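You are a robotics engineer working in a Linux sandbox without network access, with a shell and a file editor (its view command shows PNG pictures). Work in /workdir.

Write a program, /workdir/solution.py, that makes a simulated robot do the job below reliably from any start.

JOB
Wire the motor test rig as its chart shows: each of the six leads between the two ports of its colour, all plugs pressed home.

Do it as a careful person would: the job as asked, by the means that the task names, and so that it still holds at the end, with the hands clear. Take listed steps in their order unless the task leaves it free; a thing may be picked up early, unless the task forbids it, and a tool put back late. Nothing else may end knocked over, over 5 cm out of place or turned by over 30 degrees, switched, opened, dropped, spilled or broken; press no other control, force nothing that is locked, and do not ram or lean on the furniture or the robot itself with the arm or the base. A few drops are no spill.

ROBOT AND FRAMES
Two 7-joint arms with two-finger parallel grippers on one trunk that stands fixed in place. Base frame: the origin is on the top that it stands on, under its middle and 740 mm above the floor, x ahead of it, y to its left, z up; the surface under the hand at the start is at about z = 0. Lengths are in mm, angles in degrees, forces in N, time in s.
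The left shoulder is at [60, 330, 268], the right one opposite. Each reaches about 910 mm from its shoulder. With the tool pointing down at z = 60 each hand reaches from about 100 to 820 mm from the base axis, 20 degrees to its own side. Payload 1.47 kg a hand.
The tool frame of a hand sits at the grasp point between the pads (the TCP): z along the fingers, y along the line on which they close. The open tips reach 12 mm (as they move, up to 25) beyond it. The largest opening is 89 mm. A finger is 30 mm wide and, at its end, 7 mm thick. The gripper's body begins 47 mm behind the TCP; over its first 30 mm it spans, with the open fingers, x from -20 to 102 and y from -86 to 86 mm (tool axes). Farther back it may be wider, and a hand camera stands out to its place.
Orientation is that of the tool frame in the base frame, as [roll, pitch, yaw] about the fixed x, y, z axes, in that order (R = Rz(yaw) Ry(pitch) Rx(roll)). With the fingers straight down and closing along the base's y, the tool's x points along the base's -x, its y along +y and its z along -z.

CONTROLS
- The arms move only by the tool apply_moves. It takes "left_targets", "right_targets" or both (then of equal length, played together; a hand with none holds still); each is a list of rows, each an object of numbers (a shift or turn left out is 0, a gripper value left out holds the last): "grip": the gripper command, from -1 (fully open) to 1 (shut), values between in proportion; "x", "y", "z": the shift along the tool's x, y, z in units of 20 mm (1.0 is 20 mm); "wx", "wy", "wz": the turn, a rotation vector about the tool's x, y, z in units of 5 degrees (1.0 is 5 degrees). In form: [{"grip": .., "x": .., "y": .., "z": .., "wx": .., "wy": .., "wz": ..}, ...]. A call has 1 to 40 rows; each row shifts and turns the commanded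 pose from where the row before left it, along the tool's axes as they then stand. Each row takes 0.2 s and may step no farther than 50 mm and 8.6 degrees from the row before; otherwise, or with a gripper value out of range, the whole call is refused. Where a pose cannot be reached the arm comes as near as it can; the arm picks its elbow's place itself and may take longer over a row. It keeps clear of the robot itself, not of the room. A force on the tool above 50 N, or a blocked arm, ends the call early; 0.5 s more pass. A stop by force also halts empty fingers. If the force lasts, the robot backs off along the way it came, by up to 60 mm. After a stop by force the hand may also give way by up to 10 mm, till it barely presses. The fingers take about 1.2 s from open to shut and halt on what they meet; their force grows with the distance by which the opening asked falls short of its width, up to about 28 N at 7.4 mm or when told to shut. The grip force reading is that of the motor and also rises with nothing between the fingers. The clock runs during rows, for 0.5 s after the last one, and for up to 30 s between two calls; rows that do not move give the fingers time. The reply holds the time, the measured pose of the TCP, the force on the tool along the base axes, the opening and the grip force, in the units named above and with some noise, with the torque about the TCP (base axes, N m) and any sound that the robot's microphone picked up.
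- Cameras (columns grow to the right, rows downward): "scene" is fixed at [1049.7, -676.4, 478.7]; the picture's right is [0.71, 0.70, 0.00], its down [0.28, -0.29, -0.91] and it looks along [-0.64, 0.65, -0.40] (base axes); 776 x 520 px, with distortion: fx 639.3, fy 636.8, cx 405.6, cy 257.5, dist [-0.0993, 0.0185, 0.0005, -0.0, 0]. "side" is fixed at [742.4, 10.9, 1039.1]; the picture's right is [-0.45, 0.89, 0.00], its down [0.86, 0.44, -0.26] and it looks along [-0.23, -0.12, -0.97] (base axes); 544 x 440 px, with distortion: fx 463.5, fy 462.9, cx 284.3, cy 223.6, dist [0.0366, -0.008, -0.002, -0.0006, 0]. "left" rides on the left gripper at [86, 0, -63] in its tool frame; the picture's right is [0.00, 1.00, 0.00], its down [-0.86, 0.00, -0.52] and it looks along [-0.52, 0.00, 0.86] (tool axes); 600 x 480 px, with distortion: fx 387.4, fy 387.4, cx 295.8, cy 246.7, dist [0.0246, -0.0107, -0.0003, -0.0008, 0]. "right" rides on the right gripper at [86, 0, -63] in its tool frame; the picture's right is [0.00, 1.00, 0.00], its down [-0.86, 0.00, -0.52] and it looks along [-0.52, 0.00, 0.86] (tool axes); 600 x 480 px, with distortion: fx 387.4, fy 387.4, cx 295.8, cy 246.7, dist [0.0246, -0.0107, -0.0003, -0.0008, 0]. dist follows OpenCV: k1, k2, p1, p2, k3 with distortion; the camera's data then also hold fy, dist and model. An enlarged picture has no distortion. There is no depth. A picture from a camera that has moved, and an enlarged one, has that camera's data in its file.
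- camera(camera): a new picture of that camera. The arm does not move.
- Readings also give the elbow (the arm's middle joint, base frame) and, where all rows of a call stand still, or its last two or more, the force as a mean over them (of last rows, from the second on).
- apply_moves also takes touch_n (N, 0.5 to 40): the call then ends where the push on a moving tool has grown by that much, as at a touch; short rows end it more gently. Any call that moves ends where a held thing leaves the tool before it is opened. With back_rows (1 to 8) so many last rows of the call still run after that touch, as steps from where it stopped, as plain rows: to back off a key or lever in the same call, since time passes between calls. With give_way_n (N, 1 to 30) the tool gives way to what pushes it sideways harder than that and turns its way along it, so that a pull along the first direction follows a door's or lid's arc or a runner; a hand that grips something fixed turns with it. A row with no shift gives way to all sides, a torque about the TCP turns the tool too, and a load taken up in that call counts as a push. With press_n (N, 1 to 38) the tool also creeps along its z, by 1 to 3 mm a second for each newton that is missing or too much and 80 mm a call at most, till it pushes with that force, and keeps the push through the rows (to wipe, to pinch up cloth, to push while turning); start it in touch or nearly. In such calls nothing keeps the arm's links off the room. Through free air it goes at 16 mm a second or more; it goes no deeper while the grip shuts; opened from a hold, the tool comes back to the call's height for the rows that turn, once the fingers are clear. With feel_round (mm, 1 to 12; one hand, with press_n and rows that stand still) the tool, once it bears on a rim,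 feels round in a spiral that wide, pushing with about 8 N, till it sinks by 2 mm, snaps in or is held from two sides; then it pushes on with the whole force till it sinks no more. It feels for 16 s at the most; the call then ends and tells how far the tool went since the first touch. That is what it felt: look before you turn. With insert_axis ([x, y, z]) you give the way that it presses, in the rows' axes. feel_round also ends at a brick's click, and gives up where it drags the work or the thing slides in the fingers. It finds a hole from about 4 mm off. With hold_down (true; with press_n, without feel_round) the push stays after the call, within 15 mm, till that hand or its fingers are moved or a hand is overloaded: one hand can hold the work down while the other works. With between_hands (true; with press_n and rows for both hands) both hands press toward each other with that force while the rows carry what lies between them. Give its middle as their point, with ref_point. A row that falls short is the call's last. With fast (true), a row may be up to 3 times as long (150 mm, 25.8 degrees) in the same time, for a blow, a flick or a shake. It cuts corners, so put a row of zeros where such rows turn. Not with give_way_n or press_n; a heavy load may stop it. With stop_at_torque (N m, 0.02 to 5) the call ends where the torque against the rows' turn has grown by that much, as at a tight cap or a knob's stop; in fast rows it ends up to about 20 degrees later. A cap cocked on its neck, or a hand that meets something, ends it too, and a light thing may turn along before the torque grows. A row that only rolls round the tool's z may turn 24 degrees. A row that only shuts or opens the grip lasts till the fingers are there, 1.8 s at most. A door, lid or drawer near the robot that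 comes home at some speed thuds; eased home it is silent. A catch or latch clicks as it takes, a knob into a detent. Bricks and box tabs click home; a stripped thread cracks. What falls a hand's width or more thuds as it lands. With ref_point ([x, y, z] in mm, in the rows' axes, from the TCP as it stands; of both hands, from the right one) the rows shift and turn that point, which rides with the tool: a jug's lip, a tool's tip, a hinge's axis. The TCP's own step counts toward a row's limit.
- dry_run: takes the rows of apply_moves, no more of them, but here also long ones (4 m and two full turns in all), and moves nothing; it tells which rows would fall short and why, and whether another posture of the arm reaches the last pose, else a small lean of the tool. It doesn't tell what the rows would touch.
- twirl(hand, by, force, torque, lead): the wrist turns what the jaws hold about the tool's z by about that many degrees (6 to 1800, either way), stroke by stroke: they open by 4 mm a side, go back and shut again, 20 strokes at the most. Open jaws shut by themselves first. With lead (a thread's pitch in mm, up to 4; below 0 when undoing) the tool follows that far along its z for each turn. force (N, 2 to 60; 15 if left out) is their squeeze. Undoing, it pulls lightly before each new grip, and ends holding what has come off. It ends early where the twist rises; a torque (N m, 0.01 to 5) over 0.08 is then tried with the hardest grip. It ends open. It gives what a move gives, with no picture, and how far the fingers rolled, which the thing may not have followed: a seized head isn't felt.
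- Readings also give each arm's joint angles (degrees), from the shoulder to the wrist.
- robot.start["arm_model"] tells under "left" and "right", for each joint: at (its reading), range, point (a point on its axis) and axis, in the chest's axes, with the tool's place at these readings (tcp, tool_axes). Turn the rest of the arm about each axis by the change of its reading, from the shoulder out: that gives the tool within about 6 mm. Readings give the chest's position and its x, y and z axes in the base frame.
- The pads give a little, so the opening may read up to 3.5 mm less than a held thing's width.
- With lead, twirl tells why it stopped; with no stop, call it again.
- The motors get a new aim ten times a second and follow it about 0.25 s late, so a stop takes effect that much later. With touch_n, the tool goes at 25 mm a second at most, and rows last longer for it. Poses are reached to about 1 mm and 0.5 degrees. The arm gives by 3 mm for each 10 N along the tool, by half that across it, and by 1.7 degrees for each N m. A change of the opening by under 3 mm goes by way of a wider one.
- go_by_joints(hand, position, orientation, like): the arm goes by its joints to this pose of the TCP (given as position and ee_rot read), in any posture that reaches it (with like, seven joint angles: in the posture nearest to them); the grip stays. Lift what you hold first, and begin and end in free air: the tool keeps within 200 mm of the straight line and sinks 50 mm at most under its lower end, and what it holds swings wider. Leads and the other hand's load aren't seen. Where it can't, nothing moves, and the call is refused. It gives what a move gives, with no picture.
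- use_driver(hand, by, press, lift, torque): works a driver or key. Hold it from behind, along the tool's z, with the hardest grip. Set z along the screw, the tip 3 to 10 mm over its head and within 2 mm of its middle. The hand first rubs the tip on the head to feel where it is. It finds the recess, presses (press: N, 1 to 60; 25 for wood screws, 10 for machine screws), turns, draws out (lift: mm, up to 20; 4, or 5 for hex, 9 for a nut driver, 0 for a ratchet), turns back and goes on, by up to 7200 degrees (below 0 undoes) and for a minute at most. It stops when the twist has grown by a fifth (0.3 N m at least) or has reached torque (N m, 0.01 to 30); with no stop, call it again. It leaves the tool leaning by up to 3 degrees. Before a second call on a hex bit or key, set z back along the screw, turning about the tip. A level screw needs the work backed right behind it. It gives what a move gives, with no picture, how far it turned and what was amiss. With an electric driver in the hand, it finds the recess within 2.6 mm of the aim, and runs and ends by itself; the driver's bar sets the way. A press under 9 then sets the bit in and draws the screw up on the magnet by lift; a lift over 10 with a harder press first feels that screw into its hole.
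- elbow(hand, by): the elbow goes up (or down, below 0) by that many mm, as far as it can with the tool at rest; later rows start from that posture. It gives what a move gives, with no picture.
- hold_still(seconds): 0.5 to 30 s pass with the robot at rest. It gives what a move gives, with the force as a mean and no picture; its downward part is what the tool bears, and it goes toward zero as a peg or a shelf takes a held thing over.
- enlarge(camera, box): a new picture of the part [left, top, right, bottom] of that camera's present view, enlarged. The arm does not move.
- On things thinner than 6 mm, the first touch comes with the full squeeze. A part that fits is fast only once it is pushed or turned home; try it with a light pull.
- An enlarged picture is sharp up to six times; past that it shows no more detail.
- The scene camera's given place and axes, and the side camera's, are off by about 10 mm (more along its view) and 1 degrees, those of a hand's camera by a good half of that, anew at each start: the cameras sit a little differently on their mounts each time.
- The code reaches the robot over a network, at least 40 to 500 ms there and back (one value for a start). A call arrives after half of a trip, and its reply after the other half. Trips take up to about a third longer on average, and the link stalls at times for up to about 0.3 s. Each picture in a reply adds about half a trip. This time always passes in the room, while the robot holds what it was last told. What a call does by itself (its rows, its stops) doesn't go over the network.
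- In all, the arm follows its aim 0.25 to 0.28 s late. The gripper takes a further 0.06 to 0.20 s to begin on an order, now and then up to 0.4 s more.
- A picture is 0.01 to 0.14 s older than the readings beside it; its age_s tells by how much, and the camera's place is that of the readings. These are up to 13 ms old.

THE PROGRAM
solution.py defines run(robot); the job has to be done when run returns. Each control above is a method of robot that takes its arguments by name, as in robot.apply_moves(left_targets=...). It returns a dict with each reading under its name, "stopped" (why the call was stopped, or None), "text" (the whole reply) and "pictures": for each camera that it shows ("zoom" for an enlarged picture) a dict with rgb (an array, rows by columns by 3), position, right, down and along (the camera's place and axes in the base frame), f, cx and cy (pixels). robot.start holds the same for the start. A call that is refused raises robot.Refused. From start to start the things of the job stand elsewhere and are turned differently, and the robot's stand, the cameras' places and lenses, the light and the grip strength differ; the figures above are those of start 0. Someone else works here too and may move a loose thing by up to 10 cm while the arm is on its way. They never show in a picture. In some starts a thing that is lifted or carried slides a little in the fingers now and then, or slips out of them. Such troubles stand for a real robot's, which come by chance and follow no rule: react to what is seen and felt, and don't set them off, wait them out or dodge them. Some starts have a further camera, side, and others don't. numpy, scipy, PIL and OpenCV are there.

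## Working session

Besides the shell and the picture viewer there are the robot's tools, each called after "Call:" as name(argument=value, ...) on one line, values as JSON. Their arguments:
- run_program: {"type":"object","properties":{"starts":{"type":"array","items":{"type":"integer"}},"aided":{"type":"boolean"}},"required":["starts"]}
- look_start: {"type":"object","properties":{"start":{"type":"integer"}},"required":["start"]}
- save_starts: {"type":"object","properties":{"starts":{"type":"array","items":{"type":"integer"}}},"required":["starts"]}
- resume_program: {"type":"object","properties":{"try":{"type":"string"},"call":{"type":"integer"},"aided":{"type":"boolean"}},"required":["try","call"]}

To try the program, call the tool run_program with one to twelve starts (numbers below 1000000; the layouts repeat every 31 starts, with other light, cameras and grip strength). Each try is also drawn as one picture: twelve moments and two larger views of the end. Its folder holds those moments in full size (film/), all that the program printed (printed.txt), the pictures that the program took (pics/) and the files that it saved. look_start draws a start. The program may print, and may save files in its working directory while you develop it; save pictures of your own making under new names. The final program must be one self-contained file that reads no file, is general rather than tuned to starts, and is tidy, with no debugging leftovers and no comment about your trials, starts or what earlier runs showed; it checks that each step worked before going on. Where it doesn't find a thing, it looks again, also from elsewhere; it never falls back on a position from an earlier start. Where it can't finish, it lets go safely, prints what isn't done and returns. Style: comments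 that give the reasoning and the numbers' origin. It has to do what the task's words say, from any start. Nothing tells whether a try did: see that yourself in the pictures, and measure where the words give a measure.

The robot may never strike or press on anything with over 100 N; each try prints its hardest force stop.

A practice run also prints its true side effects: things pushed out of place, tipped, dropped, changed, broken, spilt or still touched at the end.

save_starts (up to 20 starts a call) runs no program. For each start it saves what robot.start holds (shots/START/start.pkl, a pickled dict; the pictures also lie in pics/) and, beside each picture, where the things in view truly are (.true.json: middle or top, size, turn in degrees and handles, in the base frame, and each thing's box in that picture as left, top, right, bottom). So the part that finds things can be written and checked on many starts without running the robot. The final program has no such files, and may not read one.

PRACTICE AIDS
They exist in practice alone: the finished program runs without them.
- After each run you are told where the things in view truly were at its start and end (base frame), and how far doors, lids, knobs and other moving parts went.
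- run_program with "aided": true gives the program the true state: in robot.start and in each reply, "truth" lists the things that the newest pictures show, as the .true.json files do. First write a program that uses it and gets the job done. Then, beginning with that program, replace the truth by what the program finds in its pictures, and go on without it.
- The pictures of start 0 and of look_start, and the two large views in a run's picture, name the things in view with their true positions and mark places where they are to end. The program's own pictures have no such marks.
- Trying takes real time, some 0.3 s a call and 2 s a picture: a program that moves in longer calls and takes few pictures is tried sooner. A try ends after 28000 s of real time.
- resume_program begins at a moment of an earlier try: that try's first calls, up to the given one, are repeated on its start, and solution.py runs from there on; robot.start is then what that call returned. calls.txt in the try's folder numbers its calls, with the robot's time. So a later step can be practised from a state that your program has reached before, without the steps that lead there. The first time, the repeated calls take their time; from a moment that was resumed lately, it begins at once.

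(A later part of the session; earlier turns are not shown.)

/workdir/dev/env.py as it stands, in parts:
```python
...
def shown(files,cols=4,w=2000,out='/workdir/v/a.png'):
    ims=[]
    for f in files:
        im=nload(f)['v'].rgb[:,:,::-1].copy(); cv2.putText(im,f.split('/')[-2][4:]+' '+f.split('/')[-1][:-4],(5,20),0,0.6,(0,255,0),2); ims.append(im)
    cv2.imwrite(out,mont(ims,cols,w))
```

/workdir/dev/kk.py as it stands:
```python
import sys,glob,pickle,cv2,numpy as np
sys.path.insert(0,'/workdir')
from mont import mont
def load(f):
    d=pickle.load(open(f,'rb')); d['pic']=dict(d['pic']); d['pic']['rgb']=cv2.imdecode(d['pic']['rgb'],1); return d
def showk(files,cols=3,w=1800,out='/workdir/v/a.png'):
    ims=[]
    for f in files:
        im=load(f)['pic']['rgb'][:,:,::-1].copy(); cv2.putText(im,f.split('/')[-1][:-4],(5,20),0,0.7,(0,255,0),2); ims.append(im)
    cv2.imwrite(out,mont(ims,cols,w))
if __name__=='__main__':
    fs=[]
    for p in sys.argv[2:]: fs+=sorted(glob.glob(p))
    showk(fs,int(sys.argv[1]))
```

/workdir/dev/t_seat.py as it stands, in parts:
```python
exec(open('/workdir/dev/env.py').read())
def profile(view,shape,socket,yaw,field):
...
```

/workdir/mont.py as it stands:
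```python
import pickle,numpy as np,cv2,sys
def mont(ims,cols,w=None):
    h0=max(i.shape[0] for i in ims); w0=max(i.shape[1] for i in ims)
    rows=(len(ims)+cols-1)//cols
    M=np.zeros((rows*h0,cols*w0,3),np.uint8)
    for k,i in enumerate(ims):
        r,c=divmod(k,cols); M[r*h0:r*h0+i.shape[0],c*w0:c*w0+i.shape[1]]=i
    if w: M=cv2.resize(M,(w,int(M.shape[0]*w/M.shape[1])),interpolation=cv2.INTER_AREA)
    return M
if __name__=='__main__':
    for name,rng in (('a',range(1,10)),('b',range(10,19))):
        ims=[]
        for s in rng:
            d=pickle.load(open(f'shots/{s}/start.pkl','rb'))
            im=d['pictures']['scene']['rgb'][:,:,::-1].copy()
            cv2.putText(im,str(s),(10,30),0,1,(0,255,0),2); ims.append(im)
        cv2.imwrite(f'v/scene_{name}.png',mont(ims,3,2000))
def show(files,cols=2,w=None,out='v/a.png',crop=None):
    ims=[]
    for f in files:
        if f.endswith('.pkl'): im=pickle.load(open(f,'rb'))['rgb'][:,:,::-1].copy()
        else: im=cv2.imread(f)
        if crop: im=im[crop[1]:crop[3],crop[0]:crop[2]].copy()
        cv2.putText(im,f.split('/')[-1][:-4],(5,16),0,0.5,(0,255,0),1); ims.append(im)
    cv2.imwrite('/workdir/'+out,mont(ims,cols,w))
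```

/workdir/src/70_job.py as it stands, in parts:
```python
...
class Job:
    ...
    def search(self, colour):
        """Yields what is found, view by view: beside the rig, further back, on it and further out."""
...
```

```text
truly, at the end (base frame, mm): red lead middle [420.0, -58.0, 83.0]; red plug middle [413.0, -87.0, 45.0], turned -167.0 degrees; red plug middle [400.0, -39.0, 42.0], turned 15.0 degrees; black lead middle [444.0, -65.0, 103.0]; black plug middle [443.0, -87.0, 45.0], turned -166.0 degrees; black plug middle [432.0, -39.0, 42.0], turned 14.0 degrees; blue lead middle [399.0, 76.0, 98.0]; blue plug middle [386.0, 107.0, 40.0], turned 13.0 degrees; blue plug middle [398.0, 29.0, 42.0], turned 163.0 degrees; yellow lead middle [424.0, 76.0, 99.0]; yellow plug middle [414.0, 107.0, 40.0], turned 12.0 degrees; yellow plug middle [428.0, 29.0, 42.0], turned 164.0 degrees; orange lead middle [457.0, 87.0, 70.0]; orange plug middle [442.0, 107.0, 40.0], turned 13.0 degrees; orange plug middle [458.0, 29.0, 42.0], turned 165.0 degrees; sensor lead middle [447.0, 44.0, 86.0]
-1.  ] w-95 s0.68) inhand [-1.6 -1.1  0.8] [-0.02 -0.    0.01]
   # 491 687.5 apply_moves snap stopped in row 10 (left hand): it sank and bears again, or is held from two
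   491 enter white left -> None (np.float64(0.5), array([-0.1, -0.7, -0.1]))
   494 press_home white left 360 -> True 
   SEATED white left [-1.3  0.1 -0.4] [-2.6  4.4 16. ] 691.0
   501 seen_home black left -> True 
   502 seen_home black right -> True 
   503 seen_home blue left -> True 
   504 seen_home blue right -> True 
   505 seen_home orange left -> True 
   506 seen_home orange right -> True 
   507 seen_home red left -> True 
   508 seen_home red right -> True 
   509 seen_home white left -> True 
   510 seen_home white right -> True 
   511 seen_home yellow left -> True 
   512 seen_home yellow right -> True 
   512 inspect -> [] 
Done: all twelve plugs snapped in and were seen to be home.
lowest elbows {'left': 441.3, 'right': 414.9} time 705.1
......................................................................
......................................................................
......................................................................
......................................................................
......................................................................
......................................................................
......................................................................
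......................................................................
......................................................................
......................................................................
......................................................................
......................................................................
......................................................................
......................................................................
......................................................................
......................................................................
......................................................................
......................................................................
......................................................................
......................................................................
......................................................................
......................................................................

start 34: the program ran to its end; ended at 821 s after 461 calls; force stops 0; side effects: none; picture: runs/014_start34/film.png
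truly, at the start (base frame, mm): red lead middle [297.0, -330.0, 3.0]; red plug middle [408.0, -330.0, 6.0], turned -90.0 degrees; red plug middle [187.0, -330.0, 6.0], turned 90.0 degrees; black lead middle [388.0, -402.0, 3.0]; black plug middle [498.0, -402.0, 6.0], turned -90.0 degrees; black plug middle [277.0, -402.0, 6.0], turned 90.0 degrees; blue lead middle [303.0, 193.0, 3.0]; blue plug middle [413.0, 185.0, 6.0], turned -94.0 degrees; blue plug middle [193.0, 202.0, 6.0], turned 86.0 degrees; yellow lead middle [386.0, 297.0, 3.0]; yellow plug middle [496.0, 297.0, 6.0], turned -90.0 degrees; yellow plug middle [275.0, 297.0, 6.0], turned 90.0 degrees; orange lead middle [287.0, 260.0, 3.0]; orange plug middle [397.0, 267.0, 6.0], turned -86.0 degrees; orange plug middle [176.0, 253.0, 6.0], turned 94.0 degrees; sensor lead middle [395.0, -363.0, 3.0]
truly, at the end (base frame, mm): red lead middle [412.0, -104.0, 91.0]; red plug middle [413.0, -137.0, 45.0], turned -151.0 degrees; red plug middle [400.0, -89.0, 42.0], turned 15.0 degrees; black lead middle [443.0, -115.0, 104.0]; black plug middle [443.0, -137.0, 45.0], turned 178.0 degrees; black plug middle [432.0, -89.0, 42.0], turned 14.0 degrees; blue lead middle [396.0, 26.0, 99.0]; blue plug middle [386.0, 57.0, 40.0], turned 10.0 degrees; blue plug middle [398.0, -21.0, 42.0], turned 164.0 degrees; yellow lead middle [425.0, 25.0, 99.0]; yellow plug middle [414.0, 57.0, 40.0], turned 7.0 degrees; yellow plug middle [428.0, -21.0, 42.0], turned 163.0 degrees; orange lead middle [456.0, 37.0, 72.0]; orange plug middle [442.0, 57.0, 40.0], turned 5.0 degrees; orange plug middle [458.0, -21.0, 42.0], turned 164.0 degrees; sensor lead middle [448.0, -5.0, 86.0]
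   -1.  ] w-92 s0.73) inhand [-0.6  0.5 -0.1] [ 0.03  0.   -0.02]
   # 439 794.5 apply_moves snap stopped in row 10 (left hand): it sank and bears again, or is held from two
   439 enter white left -> None (np.float64(0.6), array([ 0.2, -0.8,  0. ]))
   442 press_home white left 347 -> True 
   SEATED white left [0.3 0.1 0.4] [-5.5  1.4 15.3] 798.9
   448 seen_home black left -> True 
   449 seen_home black right -> True 
   450 seen_home blue left -> True 
   451 seen_home blue right -> True 
   452 seen_home orange left -> True 
   453 seen_home orange right -> True 
   454 seen_home red left -> True 
   455 seen_home red right -> True 
   456 seen_home white left -> True 
   457 seen_home white right -> True 
   458 seen_home yellow left -> True 
   459 seen_home yellow right -> True 
   459 inspect -> [] 
Done: all twelve plugs snapped in and were seen to be home.
lowest elbows {'left': 421.3, 'right': 429.7} time 820.2
......................................................................
......................................................................
......................................................................
......................................................................
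......................................................................
......................................................................
......................................................................
......................................................................
......................................................................
......................................................................
......................................................................
......................................................................
......................................................................
......................................................................
......................................................................
......................................................................
......................................................................
......................................................................
......................................................................
......................................................................
......................................................................
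......................................................................

start 35: the program ran to its end; ended at 734 s after 480 calls; force stops 0; side effects: none; picture: runs/014_start35/film.png
truly, at the start (base frame, mm): red lead middle [288.0, -286.0, 3.0]; red plug middle [394.0, -254.0, 6.0], turned -74.0 degrees; black lead middle [401.0, -348.0, 3.0]; black plug middle [511.0, -346.0, 6.0], turned -88.0 degrees; black plug middle [290.0, -352.0, 6.0], turned 92.0 degrees; blue lead middle [339.0, 259.0, 4.0]; blue plug middle [449.0, 255.0, 6.0], turned -91.0 degrees; blue plug middle [229.0, 264.0, 6.0], turned 88.0 degrees; yellow lead middle [369.0, 346.0, 3.0]; yellow plug middle [480.0, 347.0, 6.0], turned -90.0 degrees; yellow plug middle [259.0, 345.0, 6.0], turned 90.0 degrees; orange lead middle [403.0, 257.0, 3.0]; orange plug middle [510.0, 229.0, 6.0], turned -104.0 degrees; orange plug middle [296.0, 285.0, 6.0], turned 76.0 degrees; sensor lead middle [408.0, -285.0, 3.0]; white plug middle [511.0, -253.0, 5.0], turned -72.0 degrees
truly, at the end (base frame, mm): red lead middle [419.0, -56.0, 83.0]; red plug middle [413.0, -87.0, 45.0], turned -173.0 degrees; red plug middle [400.0, -39.0, 42.0], turned 15.0 degrees; black lead middle [443.0, -66.0, 103.0]; black plug middle [443.0, -87.0, 45.0], turned -162.0 degrees; black plug middle [432.0, -39.0, 42.0], turned 14.0 degrees; blue lead middle [396.0, 75.0, 99.0]; blue plug middle [386.0, 107.0, 40.0], turned -2.0 degrees; blue plug middle [398.0, 29.0, 42.0], turned 164.0 degrees; yellow lead middle [424.0, 75.0, 99.0]; yellow plug middle [414.0, 107.0, 40.0], turned 4.0 degrees; yellow plug middle [428.0, 29.0, 42.0], turned 164.0 degrees; orange lead middle [456.0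, 87.0, 72.0]; orange plug middle [442.0, 107.0, 40.0], turned 12.0 degrees; orange plug middle [458.0, 29.0, 42.0], turned 165.0 degrees; sensor lead middle [448.0, 45.0, 86.0]
493 440
   453 measure white left -> P([471.7 105.7  61.8] pin[ 0.01  0.01 -1.  ] w-93 s0.73) inhand [ 0.5  1.1 -0.4] [ 0.01 -0.   -0.01]
   458 enter white left -> None (np.float64(4.8), array([-0.2, -0.6,  8.4]))
   # 459 715.6 apply_moves snap 
   461 press_home white left 344 -> True 
   SEATED white left [ 0.8 -1.1  0.9] [-5.2  3.1 20.7] 717.6
   467 seen_home black left -> True 
   468 seen_home black right -> True 
   469 seen_home blue left -> True 
   470 seen_home blue right -> True 
   471 seen_home orange left -> True 
   472 seen_home orange right -> True 
   473 seen_home red left -> True 
   474 seen_home red right -> True 
   475 seen_home white left -> True 
   476 seen_home white right -> True 
   477 seen_home yellow left -> True 
   478 seen_home yellow right -> True 
   478 inspect -> [] 
Done: all twelve plugs snapped in and were seen to be home.
lowest elbows {'left': 428.5, 'right': 397.2} time 733.5
......................................................................
......................................................................
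......................................................................
......................................................................
......................................................................
......................................................................
......................................................................
......................................................................
......................................................................
......................................................................
......................................................................
......................................................................
......................................................................
......................................................................
......................................................................
......................................................................
......................................................................
......................................................................
......................................................................
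......................................................................
......................................................................
......................................................................

start 36: the program ran to its end; ended at 1571 s after 1036 calls; force stops 0; side effects: none; picture: runs/014_start36/film.png
truly, at the start (base frame, mm): red lead middle [336.0, -253.0, 3.0]; red plug middle [447.0, -259.0, 6.0], turned -93.0 degrees; red plug middle [226.0, -248.0, 6.0], turned 87.0 degrees; black lead middle [367.0, -351.0, 4.0]; black plug middle [477.0, -344.0, 6.0], turned -87.0 degrees; black plug middle [256.0, -358.0, 6.0], turned 92.0 degrees; blue lead middle [373.0, 254.0, 3.0]; blue plug middle [484.0, 244.0, 6.0], turned -95.0 degrees; blue plug middle [264.0, 264.0, 6.0], turned 85.0 degrees; yellow lead middle [354.0, 353.0, 3.0]; yellow plug middle [464.0, 343.0, 6.0], turned -95.0 degrees; yellow plug middle [244.0, 362.0, 6.0], turned 85.0 degrees; orange lead middle [377.0, 288.0, 3.0]; orange plug middle [487.0, 276.0, 6.0], turned -96.0 degrees; orange plug middle [267.0, 301.0, 6.0], turned 84.0 degrees; sensor lead middle [301.0, -331.0, 3.0]
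truly, at the end (base frame, mm): red lead middle [420.0, -58.0, 83.0]; red plug middle [413.0, -87.0, 45.0], turned -172.0 degrees; red plug middle [400.0, -39.0, 42.0], turned 14.0 degrees; black lead middle [441.0, -65.0, 103.0]; black plug middle [443.0, -87.0, 45.0], turned -154.0 degrees; black plug middle [432.0, -39.0, 42.0], turned 15.0 degrees; blue lead middle [394.0, 71.0, 100.0]; blue plug middle [386.0, 107.0, 40.0], turned 4.0 degrees; blue plug middle [398.0, 29.0, 42.0], turned 165.0 degrees; yellow lead middle [414.0, 78.0, 97.0]; yellow plug middle [414.0, 107.0, 40.0], turned 14.0 degrees; yellow plug middle [428.0, 29.0, 42.0], turned 164.0 degrees; orange lead middle [444.0, 56.0, 84.0]; orange plug middle [442.0, 107.0, 40.0], turned 10.0 degrees; orange plug middle [458.0, 29.0, 42.0], turned 166.0 degrees; sensor lead middle [448.0, 44.0, 86.0]
6) inhand [-0.5  0.3 -0.3] [ 0.04  0.   -0.02]
   # 1014 1548.2 apply_moves snap stopped in row 10 (left hand): it sank and bears again, or is held from two
   1014 enter white left -> None (np.float64(1.0), array([0.3, 0.9, 0.4]))
   1017 press_home white left 543 -> True 
   SEATED white left [ 0.3 -0.4  0.8] [-6.2  4.9 19.9] 1552.2
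   1023 seen_home black left -> True 
   1024 seen_home black right -> True 
   1025 seen_home blue left -> True 
   1026 seen_home blue right -> True 
   1027 seen_home orange left -> True 
   1028 seen_home orange right -> True 
   1029 seen_home red left -> True 
   1030 seen_home red right -> True 
   1031 seen_home white left -> True 
   1032 seen_home white right -> True 
   1033 seen_home yellow left -> True 
   1034 seen_home yellow right -> True 
   1034 inspect -> [] 
Done: all twelve plugs snapped in and were seen to be home.
lowest elbows {'left': 453.7, 'right': 324.4} time 1571.0
......................................................................
......................................................................
......................................................................
......................................................................
......................................................................
......................................................................
......................................................................
......................................................................
......................................................................
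......................................................................
......................................................................
......................................................................
......................................................................
......................................................................
......................................................................
......................................................................
......................................................................
......................................................................
......................................................................
......................................................................
......................................................................
......................................................................

start 37: the program ran to its end; ended at 845 s after 563 calls; force stops 0; side effects: none; picture: runs/014_start37/film.png
truly, at the start (base frame, mm): red lead middle [304.0, -266.0, 3.0]; red plug middle [413.0, -247.0, 6.0], turned -80.0 degrees; red plug middle [195.0, -284.0, 6.0], turned 100.0 degrees; black lead middle [448.0, -354.0, 3.0]; black plug middle [558.0, -355.0, 6.0], turned -90.0 degrees; black plug middle [337.0, -354.0, 6.0], turned 90.0 degrees; blue lead middle [388.0, 252.0, 3.0]; blue plug middle [499.0, 258.0, 6.0], turned -87.0 degrees; blue plug middle [278.0, 247.0, 6.0], turned 93.0 degrees; yellow lead middle [355.0, 341.0, 3.0]; yellow plug middle [465.0, 340.0, 6.0], turned -90.0 degrees; yellow plug middle [244.0, 341.0, 6.0], turned 90.0 degrees; orange lead middle [406.0, 303.0, 3.0]; orange plug middle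 [516.0, 308.0, 6.0], turned -87.0 degrees; orange plug middle [296.0, 298.0, 6.0], turned 93.0 degrees; sensor lead middle [343.0, -322.0, 3.0]
truly, at the end (base frame, mm): red lead middle [469.0, -60.0, 84.0]; red plug middle [463.0, -88.0, 45.0], turned -176.0 degrees; red plug middle [450.0, -39.0, 42.0], turned 13.0 degrees; black lead middle [491.0, -67.0, 103.0]; black plug middle [493.0, -88.0, 45.0], turned -168.0 degrees; black plug middle [482.0, -39.0, 42.0], turned 16.0 degrees; blue lead middle [451.0, 72.0, 99.0]; blue plug middle [436.0, 107.0, 40.0], turned -33.0 degrees; blue plug middle [448.0, 29.0, 42.0], turned 118.0 degrees; yellow lead middle [475.0, 75.0, 99.0]; yellow plug middle [464.0, 107.0, 40.0], turned 1.0 degrees; yellow plug middle [478.0, 28.0, 42.0], turned 163.0 degrees; orange lead middle [506.0, 87.0, 72.0]; orange plug middle [492.0, 107.0, 40.0], turned 8.0 degrees; orange plug middle [508.0, 29.0, 42.0], turned 165.0 degrees; sensor lead middle [498.0, 44.0, 86.0]
495 413
   537 measure white left -> P([525.2 101.8  62.8] pin[ 0.   -0.02 -1.  ] w-92 s0.75) inhand [ 1.6  1.  -0.9] [ 0.01  0.02 -0.01]
   541 enter white left -> None (np.float64(4.6), array([-5.1,  1.8,  8. ]))
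   # 542 827.3 apply_moves snap 
   544 press_home white left 398 -> True 
   SEATED white left [-0.3 -0.6  0.2] [-8.6  3.1 17.4] 829.2
   550 seen_home black left -> True 
   551 seen_home black right -> True 
   552 seen_home blue left -> True 
   553 seen_home blue right -> True 
   554 seen_home orange left -> True 
   555 seen_home orange right -> True 
   556 seen_home red left -> True 
   557 seen_home red right -> True 
   558 seen_home white left -> True 
   559 seen_home white right -> True 
   560 seen_home yellow left -> True 
   561 seen_home yellow right -> True 
   561 inspect -> [] 
Done: all twelve plugs snapped in and were seen to be home.
lowest elbows {'left': 420.7, 'right': 371.6} time 844.3
......................................................................
......................................................................
......................................................................
......................................................................
......................................................................
......................................................................
......................................................................
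......................................................................
......................................................................
......................................................................
......................................................................
......................................................................
......................................................................
......................................................................
......................................................................
......................................................................
......................................................................
......................................................................
......................................................................
......................................................................
......................................................................
......................................................................

start 38: the program ran to its end; ended at 774 s after 477 calls; force stops 0; side effects: none; picture: runs/014_start38/film.png
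truly, at the start (base frame, mm): red lead middle [397.0, -325.0, 3.0]; red plug middle [508.0, -325.0, 6.0], turned -90.0 degrees; red plug middle [287.0, -325.0, 6.0], turned 90.0 degrees; black lead middle [414.0, -396.0, 3.0]; black plug middle [524.0, -400.0, 6.0], turned -92.0 degrees; black plug middle [303.0, -392.0, 6.0], turned 88.0 degrees; blue lead middle [433.0, 197.0, 3.0]; blue plug middle [543.0, 192.0, 6.0], turned -93.0 degrees; blue plug middle [323.0, 203.0, 6.0], turned 87.0 degrees; yellow lead middle [456.0, 296.0, 3.0]; yellow plug middle [566.0, 286.0, 6.0], turned -95.0 degrees; yellow plug middle [346.0, 305.0, 6.0], turned 85.0 degrees; orange lead middle [341.0, 231.0, 3.0]; orange plug middle [451.0, 232.0, 6.0], turned -90.0 degrees; orange plug middle [230.0, 231.0, 6.0], turned 90.0 degrees; sensor lead middle [442.0, -361.0, 3.0]
truly, at the end (base frame, mm): red lead middle [469.0, -106.0, 83.0]; red plug middle [463.0, -137.0, 45.0], turned -175.0 degrees; red plug middle [450.0, -89.0, 42.0], turned 15.0 degrees; black lead middle [493.0, -116.0, 103.0]; black plug middle [493.0, -137.0, 45.0], turned -164.0 degrees; black plug middle [482.0, -89.0, 42.0], turned 15.0 degrees; blue lead middle [448.0, 25.0, 99.0]; blue plug middle [436.0, 57.0, 40.0], turned 2.0 degrees; blue plug middle [448.0, -21.0, 42.0], turned 163.0 degrees; yellow lead middle [476.0, 26.0, 98.0]; yellow plug middle [464.0, 57.0, 40.0], turned 7.0 degrees; yellow plug middle [478.0, -21.0, 42.0], turned 163.0 degrees; orange lead middle [507.0, 37.0, 71.0]; orange plug middle [492.0, 57.0, 40.0], turned 10.0 degrees; orange plug middle [508.0, -21.0, 42.0], turned 164.0 degrees; sensor lead middle [499.0, -4.0, 86.0]
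-0.99] w-94 s0.65) inhand [-0.8 -0.3  1. ] [ 0.13  0.02 -0.08]
   # 453 751.3 apply_moves snap stopped in row 10 (left hand): it sank and bears again, or is held from two
   453 enter white left -> None (np.float64(0.3), array([-0.6, -0.5,  0.7]))
   456 press_home white left 357 -> True 
   SEATED white left [-1.   0.1 -0. ] [-7.3  5.2 19.2] 755.2
   463 seen_home black left -> True 
   464 seen_home black right -> True 
   465 seen_home blue left -> True 
   466 seen_home blue right -> True 
   467 seen_home orange left -> True 
   468 seen_home orange right -> True 
   469 seen_home red left -> True 
   470 seen_home red right -> True 
   472 seen_home white left -> True 
   473 seen_home white right -> True 
   474 seen_home yellow left -> True 
   475 seen_home yellow right -> True 
   475 inspect -> [] 
Done: all twelve plugs snapped in and were seen to be home.
lowest elbows {'left': 381.3, 'right': 424.9} time 773.3
......................................................................
......................................................................
......................................................................
......................................................................
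......................................................................
......................................................................
......................................................................
......................................................................
......................................................................
......................................................................
......................................................................
......................................................................
......................................................................
......................................................................
......................................................................
......................................................................
......................................................................
......................................................................
......................................................................
......................................................................
......................................................................
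......................................................................

start 40: the program ran to its end; ended at 891 s after 597 calls; force stops 0; side effects: none; picture: runs/014_start40/film.png
truly, at the start (base frame, mm): red lead middle [355.0, -284.0, 10.0]; red plug middle [466.0, -291.0, 6.0], turned -93.0 degrees; red plug middle [245.0, -278.0, 6.0], turned 87.0 degrees; black lead middle [413.0, -348.0, 3.0]; black plug middle [523.0, -355.0, 6.0], turned -93.0 degrees; black plug middle [302.0, -342.0, 6.0], turned 87.0 degrees; blue lead middle [347.0, 275.0, 8.0]; blue plug middle [458.0, 269.0, 6.0], turned -93.0 degrees; blue plug middle [237.0, 281.0, 6.0], turned 87.0 degrees; yellow lead middle [452.0, 340.0, 3.0]; yellow plug middle [562.0, 333.0, 6.0], turned -94.0 degrees; yellow plug middle [341.0, 346.0, 6.0], turned 86.0 degrees; orange lead middle [439.0, 283.0, 3.0]; orange plug middle [549.0, 261.0, 6.0], turned -97.0 degrees; orange plug middle [330.0, 287.0, 6.0], turned 83.0 degrees; sensor lead middle [422.0, -295.0, 2.0]
truly, at the end (base frame, mm): red lead middle [466.0, -40.0, 79.0]; red plug middle [463.0, -87.0, 45.0], turned 165.0 degrees; red plug middle [450.0, -39.0, 42.0], turned 62.0 degrees; black lead middle [490.0, -67.0, 103.0]; black plug middle [493.0, -87.0, 45.0], turned -168.0 degrees; black plug middle [482.0, -39.0, 42.0], turned 16.0 degrees; blue lead middle [450.0, 66.0, 100.0]; blue plug middle [436.0, 107.0, 40.0], turned -26.0 degrees; blue plug middle [448.0, 29.0, 42.0], turned 121.0 degrees; yellow lead middle [475.0, 75.0, 99.0]; yellow plug middle [464.0, 107.0, 40.0], turned -1.0 degrees; yellow plug middle [478.0, 29.0, 42.0], turned 163.0 degrees; orange lead middle [491.0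, 73.0, 98.0]; orange plug middle [492.0, 107.0, 40.0], turned 37.0 degrees; orange plug middle [508.0, 29.0, 42.0], turned 167.0 degrees; sensor lead middle [499.0, 45.0, 89.0]
-1.  ] w-94 s0.72) inhand [-1.3  0.4  2.2] [-0.02 -0.    0.01]
   # 575 873.5 apply_moves snap stopped in row 10 (left hand): it sank and bears again, or is held from two
   575 enter white left -> None (np.float64(0.8), array([ 0.1, -1.1, -1.6]))
   578 press_home white left 456 -> True 
   SEATED white left [-1.2 -0.2  0.2] [-6.2  3.  13.8] 877.0
   584 seen_home black left -> True 
   585 seen_home black right -> True 
   586 seen_home blue left -> True 
   587 seen_home blue right -> True 
   588 seen_home orange left -> True 
   589 seen_home orange right -> True 
   590 seen_home red left -> True 
   591 seen_home red right -> True 
   592 seen_home white left -> True 
   593 seen_home white right -> True 
   594 seen_home yellow left -> True 
   595 seen_home yellow right -> True 
   595 inspect -> [] 
Done: all twelve plugs snapped in and were seen to be home.
lowest elbows {'left': 419.8, 'right': 380.9} time 890.5
......................................................................
......................................................................
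......................................................................
......................................................................
......................................................................
......................................................................
......................................................................
......................................................................
......................................................................
......................................................................
......................................................................
......................................................................
......................................................................
......................................................................
......................................................................
......................................................................
......................................................................
......................................................................
......................................................................
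......................................................................
......................................................................
......................................................................
```

```bash
cd /workdir; cat > dev/sum.sh <<'E'
#!/bin/bash
for d in /workdir/runs/$1_start*; do echo "== ${d##*_start} $(grep -c SEATED $d/printed.txt) $(grep -E '^Done' $d/printed.txt | cut -c1-4) $(grep -o 'time [0-9.]*' $d/printed.txt) $(grep -oE "thud|pop|TRACE|press_again|unplug|grip_standing" $d/printed.txt | sort | uniq -c | tr -s ' \n' ' ')"; grep -E "lead:|^Setback" $d/printed.txt | cut -c1-90 | uniq -c; done
E
chmod +x dev/sum.sh; dev/sum.sh 014
```

```text
== 32 12 Done time 705.1 
== 34 12 Done time 820.2 
== 35 12 Done time 733.5 
== 36 12 Done time 1571.0 
      1 white lead: the plug is no longer where it was seen
      1 white lead: the fingers did not close on the plug
      1 white lead: stopped in row 1 (right hand): the arm was blocked (upper arm on something out
      4 white lead: the fingers did not close on the plug
      1 white lead: the plug is no longer where it was seen
      1 white lead: the fingers did not close on the plug
      1 white lead: the plug is no longer where it was seen
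      4 white lead: the fingers did not close on the plug
== 37 12 Done time 844.3 
      2 blue lead: the fingers did not close on the plug
      1 blue lead: the plug does not sit right in the fingers
== 38 12 Done time 773.3 
      1 white lead: the hanging plug was not seen
== 39 12 Done time 826.2 
      1 red lead: the plug does not sit right in the fingers
      1 yellow lead: the fingers did not close on the plug
== 40 12 Done time 890.5  1 thud 
      1 red lead: the plug does not sit right in the fingers
      1 blue lead: stopped in row 12 (left hand): the held thing left the tool; the commanded pose
      2 blue lead: the hanging plug was missed
      1 blue lead: the plug does not sit right in the fingers
      1 orange lead: the fingers did not close on the plug
      1 white lead: the plug does not sit right in the fingers
== 51 12 Done time 750.1 
      1 red lead: the plug does not sit right in the fingers
      1 white lead: the plug is no longer where it was seen
== 54 10  time 2268.6 
      3 black lead: the fingers did not close on the plug
      1 black lead: stopped in row 1 (left hand): the force on the tool passed its limit at 54 N (
      1 black lead: the way down to the plug is barred
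      1 black lead: stopped in row 1 (left hand): the force on the tool passed its limit at 50 N (
      3 black lead: the fingers did not close on the plug
      2 black lead: the plug is no longer where it was seen
      4 black lead: the fingers did not close on the plug
      1 black lead: the plug is no longer where it was seen
      1 black lead: stopped in row 2 (left hand): the force on the tool passed its limit at 62 N (
      1 black lead: the fingers did not close on the plug
== 55 10  time 1708.7 
      1 blue lead: the plug does not sit right in the fingers
      1 yellow lead: the fingers did not close on the plug
      1 yellow lead: stopped in row 10 (left hand): the arm was blocked (forearm on something outs
      2 yellow lead: the fingers did not close on the plug
      1 yellow lead: stopped in row 10 (left hand): the arm was blocked (forearm on something outs
      1 yellow lead: stopped in row 9 (left hand): the arm was blocked (forearm on something outsi
      1 yellow lead: the fingers did not close on the plug
      1 yellow lead: stopped in row 10 (left hand): the arm was blocked (forearm on something outs
      2 yellow lead: the fingers did not close on the plug
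      1 yellow lead: stopped in row 11 (left hand): the arm was blocked (forearm on something outs
      2 yellow lead: the fingers did not close on the plug
      1 yellow lead: stopped in row 10 (left hand): the arm was blocked (forearm on something outs
      2 yellow lead: the fingers did not close on the plug
      1 yellow lead: stopped in row 10 (left hand): the arm was blocked (forearm on something outs
      1 yellow lead: the fingers did not close on the plug
== 56 10  time 1550.0 
      2 black lead: the fingers did not close on the plug
      1 black lead: a pose was out of reach
      3 black lead: the plug is no longer where it was seen
      2 black lead: the fingers did not close on the plug
      1 black lead: a pose was out of reach
      3 black lead: the plug is no longer where it was seen
      3 black lead: the fingers did not close on the plug
      2 black lead: the plug is no longer where it was seen
      1 black lead: a pose was out of reach
```

```bash
cd /workdir; f(){ awk "/pick $2/{n++} n>=1&&n<=$3" runs/014_start$1/printed.txt | grep -v "force on the tool changed" | grep -v '\-> \[\] *$' | sed -e 's/rightP/rP/g; s/leftP/lP/g; s/  */ /g' | cut -c1-200; }; echo 54; f 54 black 6; echo 56; f 56 black 4
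```

```text
54
>> 160 295.8 pick black elb 564 547
 173 spot right black [ 238.9 -304.6 6. ] 120 [6] -> [rP([ 195.8 -304.1 2.9] pin[-0.88 -0.47 0.05] w-62 s0.89)] 
 183 spot right black [ 408.4 -142.1 6. ] 140 [6, 16, 42, 60] -> [rP([ 416.8 -223.4 15.4] pin[0.98 0.21 0.01] w102 s0.83)] 
 186 spot right black [ 407. -225.5 15.3] 45 [6, 14, 26, 40] -> [rP([ 417.3 -222.5 17. ] pin[0.97 0.23 0.03] w103 s0.84)] 
 202 straddle right 10.763561940158674 -> None (array([ 413.7, -250.3, 15.7]), 18.9)
 203 close_on right -> False 0.2
black lead: the fingers did not close on the plug
>> 206 370.0 pick black elb 542 561
 212 spot right black [ 428.9 -304. 6. ] 140 [6] -> [rP([ 416.1 -220.7 13.5] pin[ 0.93 0.32 -0.18] w106 s0.79), rP([ 395.4 -225.9 9.5] pin[-0.94 -0.3 0.18] w-66 s0.62)] 
 215 spot right black [ 406.8 -223.9 15.3] 45 [6, 14, 26, 40] -> [rP([ 417.5 -221.1 15.4] pin[ 0.96 0.27 -0.06] w105 s0.83)] 
 231 straddle right 9.99568500551232 -> None (array([ 407.4, -249.7, 25.2]), 18.7)
 232 close_on right -> False 0.0
black lead: the fingers did not close on the plug
>> 235 416.7 pick black elb 545 559
 239 spot right black [ 428.9 -304. 6. ] 140 [6] -> [rP([ 421.1 -234.8 3.8] pin[ 0.99 0.16 -0.02] w99 s0.81)] 
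 246 spot right black [ 238.9 -304.6 6. ] 120 [6] -> [rP([ 194.3 -301.8 3. ] pin[-0.9 -0.44 0.05] w-64 s0.90)] 
 255 spot right black [ 408.4 -142.1 6. ] 140 [6, 16, 42, 60] -> [rP([ 422.1 -234.9 4.3] pin[ 0.99 0.13 -0.06] w98 s0.85)] 
 282 spot right black [ 412.2 -236.3 4.9] 45 [6, 14, 26] -> [rP([ 424.3 -235. 6.7] pin[ 0.99 0.15 -0.02] w99 s0.83)] 
 296 straddle right 0.9640781720965013 -> None (array([ 425.7, -259. , 4.5]), 18.9)
 297 close_on right -> False 0.0
black lead: the fingers did not close on the plug
>> 300 527.5 pick black elb 543 559
 304 spot right black [ 428.9 -304. 6. ] 140 [6] -> [rP([ 421.4 -234.2 0.3] pin[ 0.98 0.19 -0.06] w101 s0.81)] 
 311 spot right black [ 238.9 -304.6 6. ] 120 [6] -> [rP([ 196.1 -301.7 4.7] pin[-0.92 -0.4 0.05] w-66 s0.90)] 
 319 spot right black [ 408.4 -142.1 6. ] 140 [6, 16, 42, 60] -> [rP([ 423.1 -235. 3.6] pin[ 0.99 0.15 -0.06] w98 s0.83)] 
 325 spot left black [407.5 137.9 6. ] 140 [6, 16, 42, 60] -> [lP([414.8 -6.5 1.5] pin[ 0.98 -0.08 -0.2 ] w89 s0.54)] 
 343 spot left black [406.4 477.9 6. ] 140 [6, 16, 42, 60] -> [lP([315.3 428.5 12.7] pin[-1. -0.04 -0.01] w-88 s0.52), lP([315.1 554. 18.7] pin[0.11 0.98 0.18] w171 s0.50)] 
 346 spot left black [405. -5.6 3.5] 45 [6, 14, 26] -> [lP([409.5 -26.6 -5.6] pin[-0.21 -0.97 -0.1 ] w-15 s0.50)] 
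 # 348 613.0 apply_moves None stopped in row 1 (left hand): the force on the tool passed its limit at 54 
 GO FAIL left [411. -18. 45.] off [-1.6 -1.4 14.7] [0.6 0.4 0.1] [6.9, 24.9, 39.3, 121.0, -23.3, 42.3, -40.6]
black lead: stopped in row 1 (left hand): the force on the tool passed its limit at 54 N (the readings are from after the stop); the commanded pose is now the measured one
>> 350 618.4 pick black elb 555 542
 354 spot right black [ 428.9 -304. 6. ] 140 [6] -> [rP([ 423.3 -235.4 7.2] pin[0.98 0.17 0.04] w100 s0.78), rP([ 405.4 -238.6 14.5] pin[-0.98 -0.18 0.12] w-79 s0.67)] 
 359 spot left black [427. 296. 6.] 140 [6] -> [lP([446.3 178.8 -4.6] pin[ 0.99 -0.01 -0.14] w94 s0.50)] 
 361 spot right black [ 238.9 -304.6 6. ] 120 [6] -> [rP([ 197.6 -301.8 6.1] pin[-0.92 -0.4 0.03] w-67 s0.88)] 
 371 spot right black [ 408.4 -142.1 6. ] 140 [6, 16, 42, 60] -> [rP([ 423. -235. 3.9] pin[ 0.99 0.14 -0.08] w101 s0.79), rP([ 401.4 -237.6 2.2] pin[-0.96 -0.07 0.25] w-93 s0.62)] 
 # 397 703.2 apply_moves None stopped in row 5 (left hand): the force on the tool passed its limit at 50 
black lead: the way down to the plug is barred
>> 399 708.2 pick black elb 561 544
 403 spot right black [ 428.9 -304. 6. ] 140 [6] -> [rP([ 421.2 -233.9 1. ] pin[ 0.97 0.22 -0.13] w103 s0.76), rP([ 403.7 -242.2 5.8] pin[-0.96 -0.25 0.15] w-74 s0.63)] 
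 408 spot left black [427. 296. 6.] 140 [6] -> [lP([341.3 408.4 -1.3] pin[ 0.26 -0.93 0.27] w5 s0.57), lP([334.3 428.8 -0.6] pin[-0.3 0.95 0.07] w-161 s0.50)] 
 410 spot right black [ 238.9 -304.6 6. ] 120 [6] -> [rP([ 193.4 -301.3 1.5] pin[-0.91 -0.42 0.06] w-66 s0.90)] 
 419 spot right black [ 408.4 -142.1 6. ] 140 [6, 16, 42, 60] -> [rP([ 422.9 -234.6 4.2] pin[ 0.99 0.16 -0.06] w99 s0.83)] 
 443 spot left black [406.4 477.9 6. ] 140 [6, 16, 42, 60] -> [lP([329.7 546. 49.4] pin[0.17 0.95 0.27] w160 s0.54)] 
 446 spot left black [338.6 417.7 -4. ] 45 [6, 14, 26] -> [lP([306. 450.1 11.2] pin[-0.32 0.9 0.28] w-172 s0.68), lP([303.4 453.8 9.4] pin[-0.33 0.9 0.3 ] w-163 s0.65), lP([313.2 430.7 11.6] pin[ 0.4 
 # 448 793.0 apply_moves None stopped in row 1 (left hand): the force on the tool passed its limit at 50 
 GO FAIL left [309. 442. 58.] off [3.8 1.8 6.7] [-1.3 0.1 -0.1] [-20.1, -19.7, -5.0, 168.2, -3.3, 30.2, -92.7]
black lead: stopped in row 1 (left hand): the force on the tool passed its limit at 50 N (the readings are from after the stop); the commanded pose is now the measured one
>> 450 798.0 put_down black elb 525 541
>> 452 801.3 pick yellow elb 524 541
 455 spot left yellow [427. 296. 6.] 140 [6] -> [lP([450.5 333.8 3.2] pin[ 0.99 0.04 -0.14] w92 s0.88)] 
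 458 spot left yellow [440.6 333.4 4.6] 45 [6, 14, 26] -> [lP([450.7 334.9 3. ] pin[ 0.99 0.04 -0.17] w93 s0.90)] 
 462 straddle left 0 -> None (array([440.3, 334.8, 0.1]), 18.5)
 463 close_on left -> True 12.2
>> 465 827.9 hand_over yellow left elb 545 542
 473 present yellow left 0 -> P([391.7 248.7 163.4] pin[-0.04 -0.03 -1. ] w22 s0.88) 
 477 close_on right -> True 12.5
>> 477 853.7 drop_end left elb 546 477
>> 479 856.8 hand_over yellow right elb 551 477
 487 present yellow right 0 -> P([426.1 227.9 100.6] pin[ 0.02 -0.14 -0.99] w20 s0.84) 
 492 close_on left -> True 13.5
>> 492 882.3 plug_in yellow right elb 557 515
 496 measure yellow right -> P([426.5 29.2 62.6] pin[-0.02 0.01 -1. ] w-149 s0.85) inhand [-0.2 0.5 1.3] [-0.01 0.01 0.01]
 501 enter yellow right -> None (np.float64(9.5), array([-0.5, -0.6, 2.7]))
 # 502 898.8 apply_moves snap 
 504 press_home yellow right 268 -> True 
 SEATED yellow right [ 0.3 0.2 -0. ] [-7. -6.1 21.8] 901.6
>> 508 908.1 plug_in yellow left elb 541 555
 511 measure yellow left -> P([414.4 105.9 63.3] pin[ 0. 0.01 -1. ] w-34 s0.82) inhand [ 0.4 -0.5 -0.7] [ 0. -0. -0.]
 515 enter yellow left -> None (np.float64(9.2), array([-0.8, 1.1, 3.8]))
 # 516 920.5 apply_moves snap 
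 518 press_home yellow left 280 -> True 
 SEATED yellow left [ 0. 0.4 -0.5] [-7.2 4.9 24.9] 923.2
>> 522 929.8 pick orange elb 562 528
 525 spot left orange [427. 296. 6.] 140 [6] -> [lP([482.5 318.2 9.4] pin[ 0.96 -0.21 -0.21] w77 s0.90)] 
 528 spot left orange [473. 320.3 11.5] 45 [6, 14, 26, 40] -> [lP([483. 319.9 3.6] pin[ 0.97 -0.22 -0.03] w77 s0.92)] 
 534 straddle left 0 -> None (array([473.9, 322.2, 1. ]), 18.8)
 535 close_on left -> True 12.1
>> 537 959.9 hand_over orange left elb 551 538
 545 present orange left 0 -> P([391.9 247.9 155.4] pin[-0.03 -0.02 -1. ] w-20 s0.87) 
 550 close_on right -> True 12.3
>> 550 987.2 drop_end left elb 539 467
>> 552 990.2 hand_over orange right elb 552 467
 560 present orange right 0 -> P([430.3 228. 96.7] pin[ 0.03 -0.06 -1. ] w18 s0.85) 
 564 close_on left -> True 12.6
>> 564 1014.0 plug_in orange right elb 554 496
 568 measure orange right -> P([461.1 26.3 62.1] pin[-0.01 -0. -1. ] w-150 s0.81) inhand [-0.4 0.1 -0.3] [-0. 0. 0.]
 573 enter orange right -> None (np.float64(11.2), array([2.7, 1.6, 1.7]))
 # 574 1030.8 apply_moves snap 
 576 press_home orange right 327 -> True 
 SEATED orange right [ 0.6 -0. 0.2] [-6.4 -2.2 19.9] 1033.5
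>> 580 1040.2 plug_in orange left elb 525 533
 583 measure orange left -> P([441.9 107.4 61.9] pin[-0.01 0. -1. ] w-33 s0.81) inhand [ 0.1 -0.4 -0.6] [ 0. -0.01 -0. ]
 588 enter orange left -> None (np.float64(9.9), array([-1. , 0.7, 1.9]))
 # 589 1054.2 apply_moves snap 
 591 press_home orange left 340 -> True 
 SEATED orange left [ 0.2 0.4 -0.3] [-5.6 3.8 19.8] 1057.0
>> 595 1063.8 pick white elb 560 507
 598 spot right white [ 428.9 -304. 6. ] 140 [6] -> [rP([ 524.9 -294.5 3.5] pin[1. 0.03 0.02] w91 s0.76)] 
 601 spot right white [ 514.9 -294.7 3.2] 45 [6, 14, 26] -> [rP([ 524.5 -294.2 2.5] pin[1. 0.02 0.09] w91 s0.84)] 
 605 straddle right 0 -> None (array([ 516.3, -295. , 0.1]), 20.5)
 606 close_on right -> True 14.0
>> 608 1090.8 hand_over white right elb 529 526
 616 present white right -40 -> P([ 379.6 -280.2 146.8] pin[ 0.02 -0.02 -1. ] w-20 s0.72) 
 622 close_on left -> True 14.0
>> 622 1127.6 drop_end right elb 444 527
>> 624 1130.7 hand_over white left elb 443 525
 632 present white left 0 -> P([ 407.6 -210.8 80.9] pin[ 0.06 0.29 -0.96] w-12 s0.85) 
 637 close_on right -> True 14.0
>> 637 1168.6 plug_in white right elb 474 517
 641 measure white right -> P([459.1 -17. 64. ] pin[ 0.01 -0. -1. ] w-88 s0.70) inhand [-0.8 0.6 -0.1] [ 0.01 0. -0.01]
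 646 enter white right -> None (np.float64(4.7), array([-2.3, 0.2, 5.5]))
 # 647 1187.6 apply_moves snap 
 649 press_home white right 387 -> True 
 SEATED white right [ 0.3 0.5 -0.1] [-4.4 -6.4 19.8] 1190.3
>> 653 1197.1 plug_in white left elb 489 450
 656 measure white left -> P([470.6 104.2 60.4] pin[-0.01 -0.01 -1. ] w-91 s0.76) inhand [-2. 0.6 2. ] [-0. 0.01 0. ]
 661 enter white left -> None (np.float64(4.7), array([-1.9, 0.1, 5. ]))
 # 662 1211.1 apply_moves snap 
 664 press_home white left 400 -> True 
 SEATED white left [-0.2 0.2 -0.2] [-8.8 2.4 22.4] 1213.9
 670 seen_home blue left -> True 
 672 seen_home blue right -> True 
 673 seen_home orange left -> True 
 674 seen_home orange right -> True 
 675 seen_home red left -> True 
 676 seen_home red right -> True 
 677 seen_home white left -> True 
 678 seen_home white right -> True 
 679 seen_home yellow left -> True 
 680 seen_home yellow right -> True 
56
>> 159 214.0 pick black elb 558 538
 164 spot right black [ 476.1 -352.8 6. ] 140 [6] -> [rP([ 459.2 -282.4 -4.2] pin[ 0.91 0.4 -0.14] w113 s0.81), rP([ 460.6 -283.2 0.7] pin[ 0.89 0.41 -0.21] w114 s0.75), rP([ 443.2 -293. -0.1] pin[-0.
 171 spot right black [ 286.1 -351.5 6. ] 120 [6] -> [rP([ 247.1 -376.1 8.4] pin[-0.91 -0.42 0.03] w-65 s0.88)] 
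 180 spot right black [ 457.2 -190.6 6. ] 140 [6, 16, 42, 60] -> [rP([ 461. -284. 4.7] pin[ 0.93 0.35 -0.09] w110 s0.83)] 
 183 spot right black [ 451.6 -287.5 5.5] 45 [6, 14, 26] -> [rP([ 460.7 -285.2 0.8] pin[ 0.93 0.35 -0.1 ] w107 s0.81)] 
 198 straddle right 0 -> None (array([ 461.5, -312.6, 5.5]), 19.3)
 199 close_on right -> False 0.0
black lead: the fingers did not close on the plug
>> 202 260.7 pick black elb 560 562
 205 spot right black [ 476.1 -352.8 6. ] 140 [6] -> [rP([ 460.3 -283.8 -0.9] pin[ 0.91 0.39 -0.15] w113 s0.83)] 
 212 spot right black [ 286.1 -351.5 6. ] 120 [6] -> [rP([ 246.1 -376.6 7.4] pin[-0.91 -0.42 0.03] w-65 s0.89)] 
 221 spot right black [ 457.2 -190.6 6. ] 140 [6, 16, 42, 60] -> [rP([ 461.2 -284.3 5.3] pin[ 0.94 0.34 -0.08] w110 s0.78), rP([ 442. -292. 7.6] pin[-0.92 -0.29 0.25] w-67 s0.60)] 
 224 spot right black [ 451.8 -287.8 6. ] 45 [6, 14, 26] -> [rP([ 462.5 -284.7 3.4] pin[ 0.93 0.36 -0.07] w108 s0.81)] 
 237 straddle right 0 -> None (array([ 455.4, -314.5, 5.3]), 18.7)
 238 close_on right -> False 0.0
black lead: the fingers did not close on the plug
>> 241 302.0 pick black elb 561 567
 244 spot right black [ 476.1 -352.8 6. ] 140 [6] -> [rP([ 461.4 -283.2 1.1] pin[ 0.91 0.39 -0.1 ] w114 s0.81)] 
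 251 spot right black [ 286.1 -351.5 6. ] 120 [6] -> [rP([ 242.6 -376.2 3.1] pin[-0.9 -0.43 0.06] w-64 s0.90)] 
 261 spot right black [ 457.2 -190.6 6. ] 140 [6, 16, 42, 60] -> [rP([ 462.1 -284.3 5. ] pin[ 0.93 0.36 -0.09] w111 s0.84)] 
 288 spot right black [ 452.8 -287.9 5.9] 45 [6, 14, 26] -> [rP([ 464.5 -283.6 8.7] pin[0.93 0.37 0.03] w112 s0.84)] 
 GO FAIL right [ 462. -286. 54.] off [1.9 1.3 7.3] [-0.3 -0.3 0.4] [0.0, 5.5, 6.3, 142.1, -0.4, 32.2, -15.5]
black lead: a pose was out of reach
>> 295 360.5 pick black elb 563 564
 299 spot right black [ 476.1 -352.8 6. ] 140 [6] -> [rP([ 459.8 -282.8 -3.8] pin[ 0.9 0.4 -0.15] w109 s0.82), rP([ 460.9 -283.3 -0.1] pin[ 0.89 0.41 -0.19] w114 s0.76)] 
 306 spot right black [ 286.1 -351.5 6. ] 120 [6] -> [rP([ 245.4 -376.3 6.8] pin[-0.91 -0.42 0.04] w-65 s0.89)] 
 311 spot left black [290.1 248.5 6. ] 120 [6] -> [lP([235.8 364.3 1.2] pin[-0.98 0.22 0.03] w-103 s0.52), lP([247.8 360. 12.1] pin[-0.96 0.23 0.14] w-105 s0.51)] 
 314 spot right black [ 457.2 -190.6 6. ] 140 [6, 16, 42, 60] -> [rP([ 461.9 -283.8 6.5] pin[ 0.93 0.35 -0.05] w111 s0.83)] 
 338 spot left black [461.3 429.3 6. ] 140 [6, 16, 42, 60] -> [lP([363.7 381. 8. ] pin[-1. -0.03 0.05] w-89 s0.51), lP([384.7 387.1 47.8] pin[-0.96 -0.13 -0.26] w-87 s0.51)] 
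black lead: the plug is no longer where it was seen
```

```bash
cd /workdir; python - <<'E'
exec(open('dev/env.py').read())
import re
fs=[]
for s,c in ((54,'black'),(56,'black'),(55,'yellow'),(36,'white')):
    t=open(f'runs/014_start{s}/printed.txt').read(); n=int(re.search(rf'>> (\d+) \S+ pick {c}',t)[1])
    a=[f for f in sorted(glob.glob(f'runs/014_start{s}/k*spot*')) if int(f.split('/k')[-1][:4])>n]
    st=int(re.search(r'(\d+) straddle',t[t.index(f'pick {c}'):])[1])
    b=[f for f in a if int(f.split('/k')[-1][:4])<st]
    fs+=[a[0],b[-1]]
shown(fs,4,2000)
E
```

```text
(no output)
```

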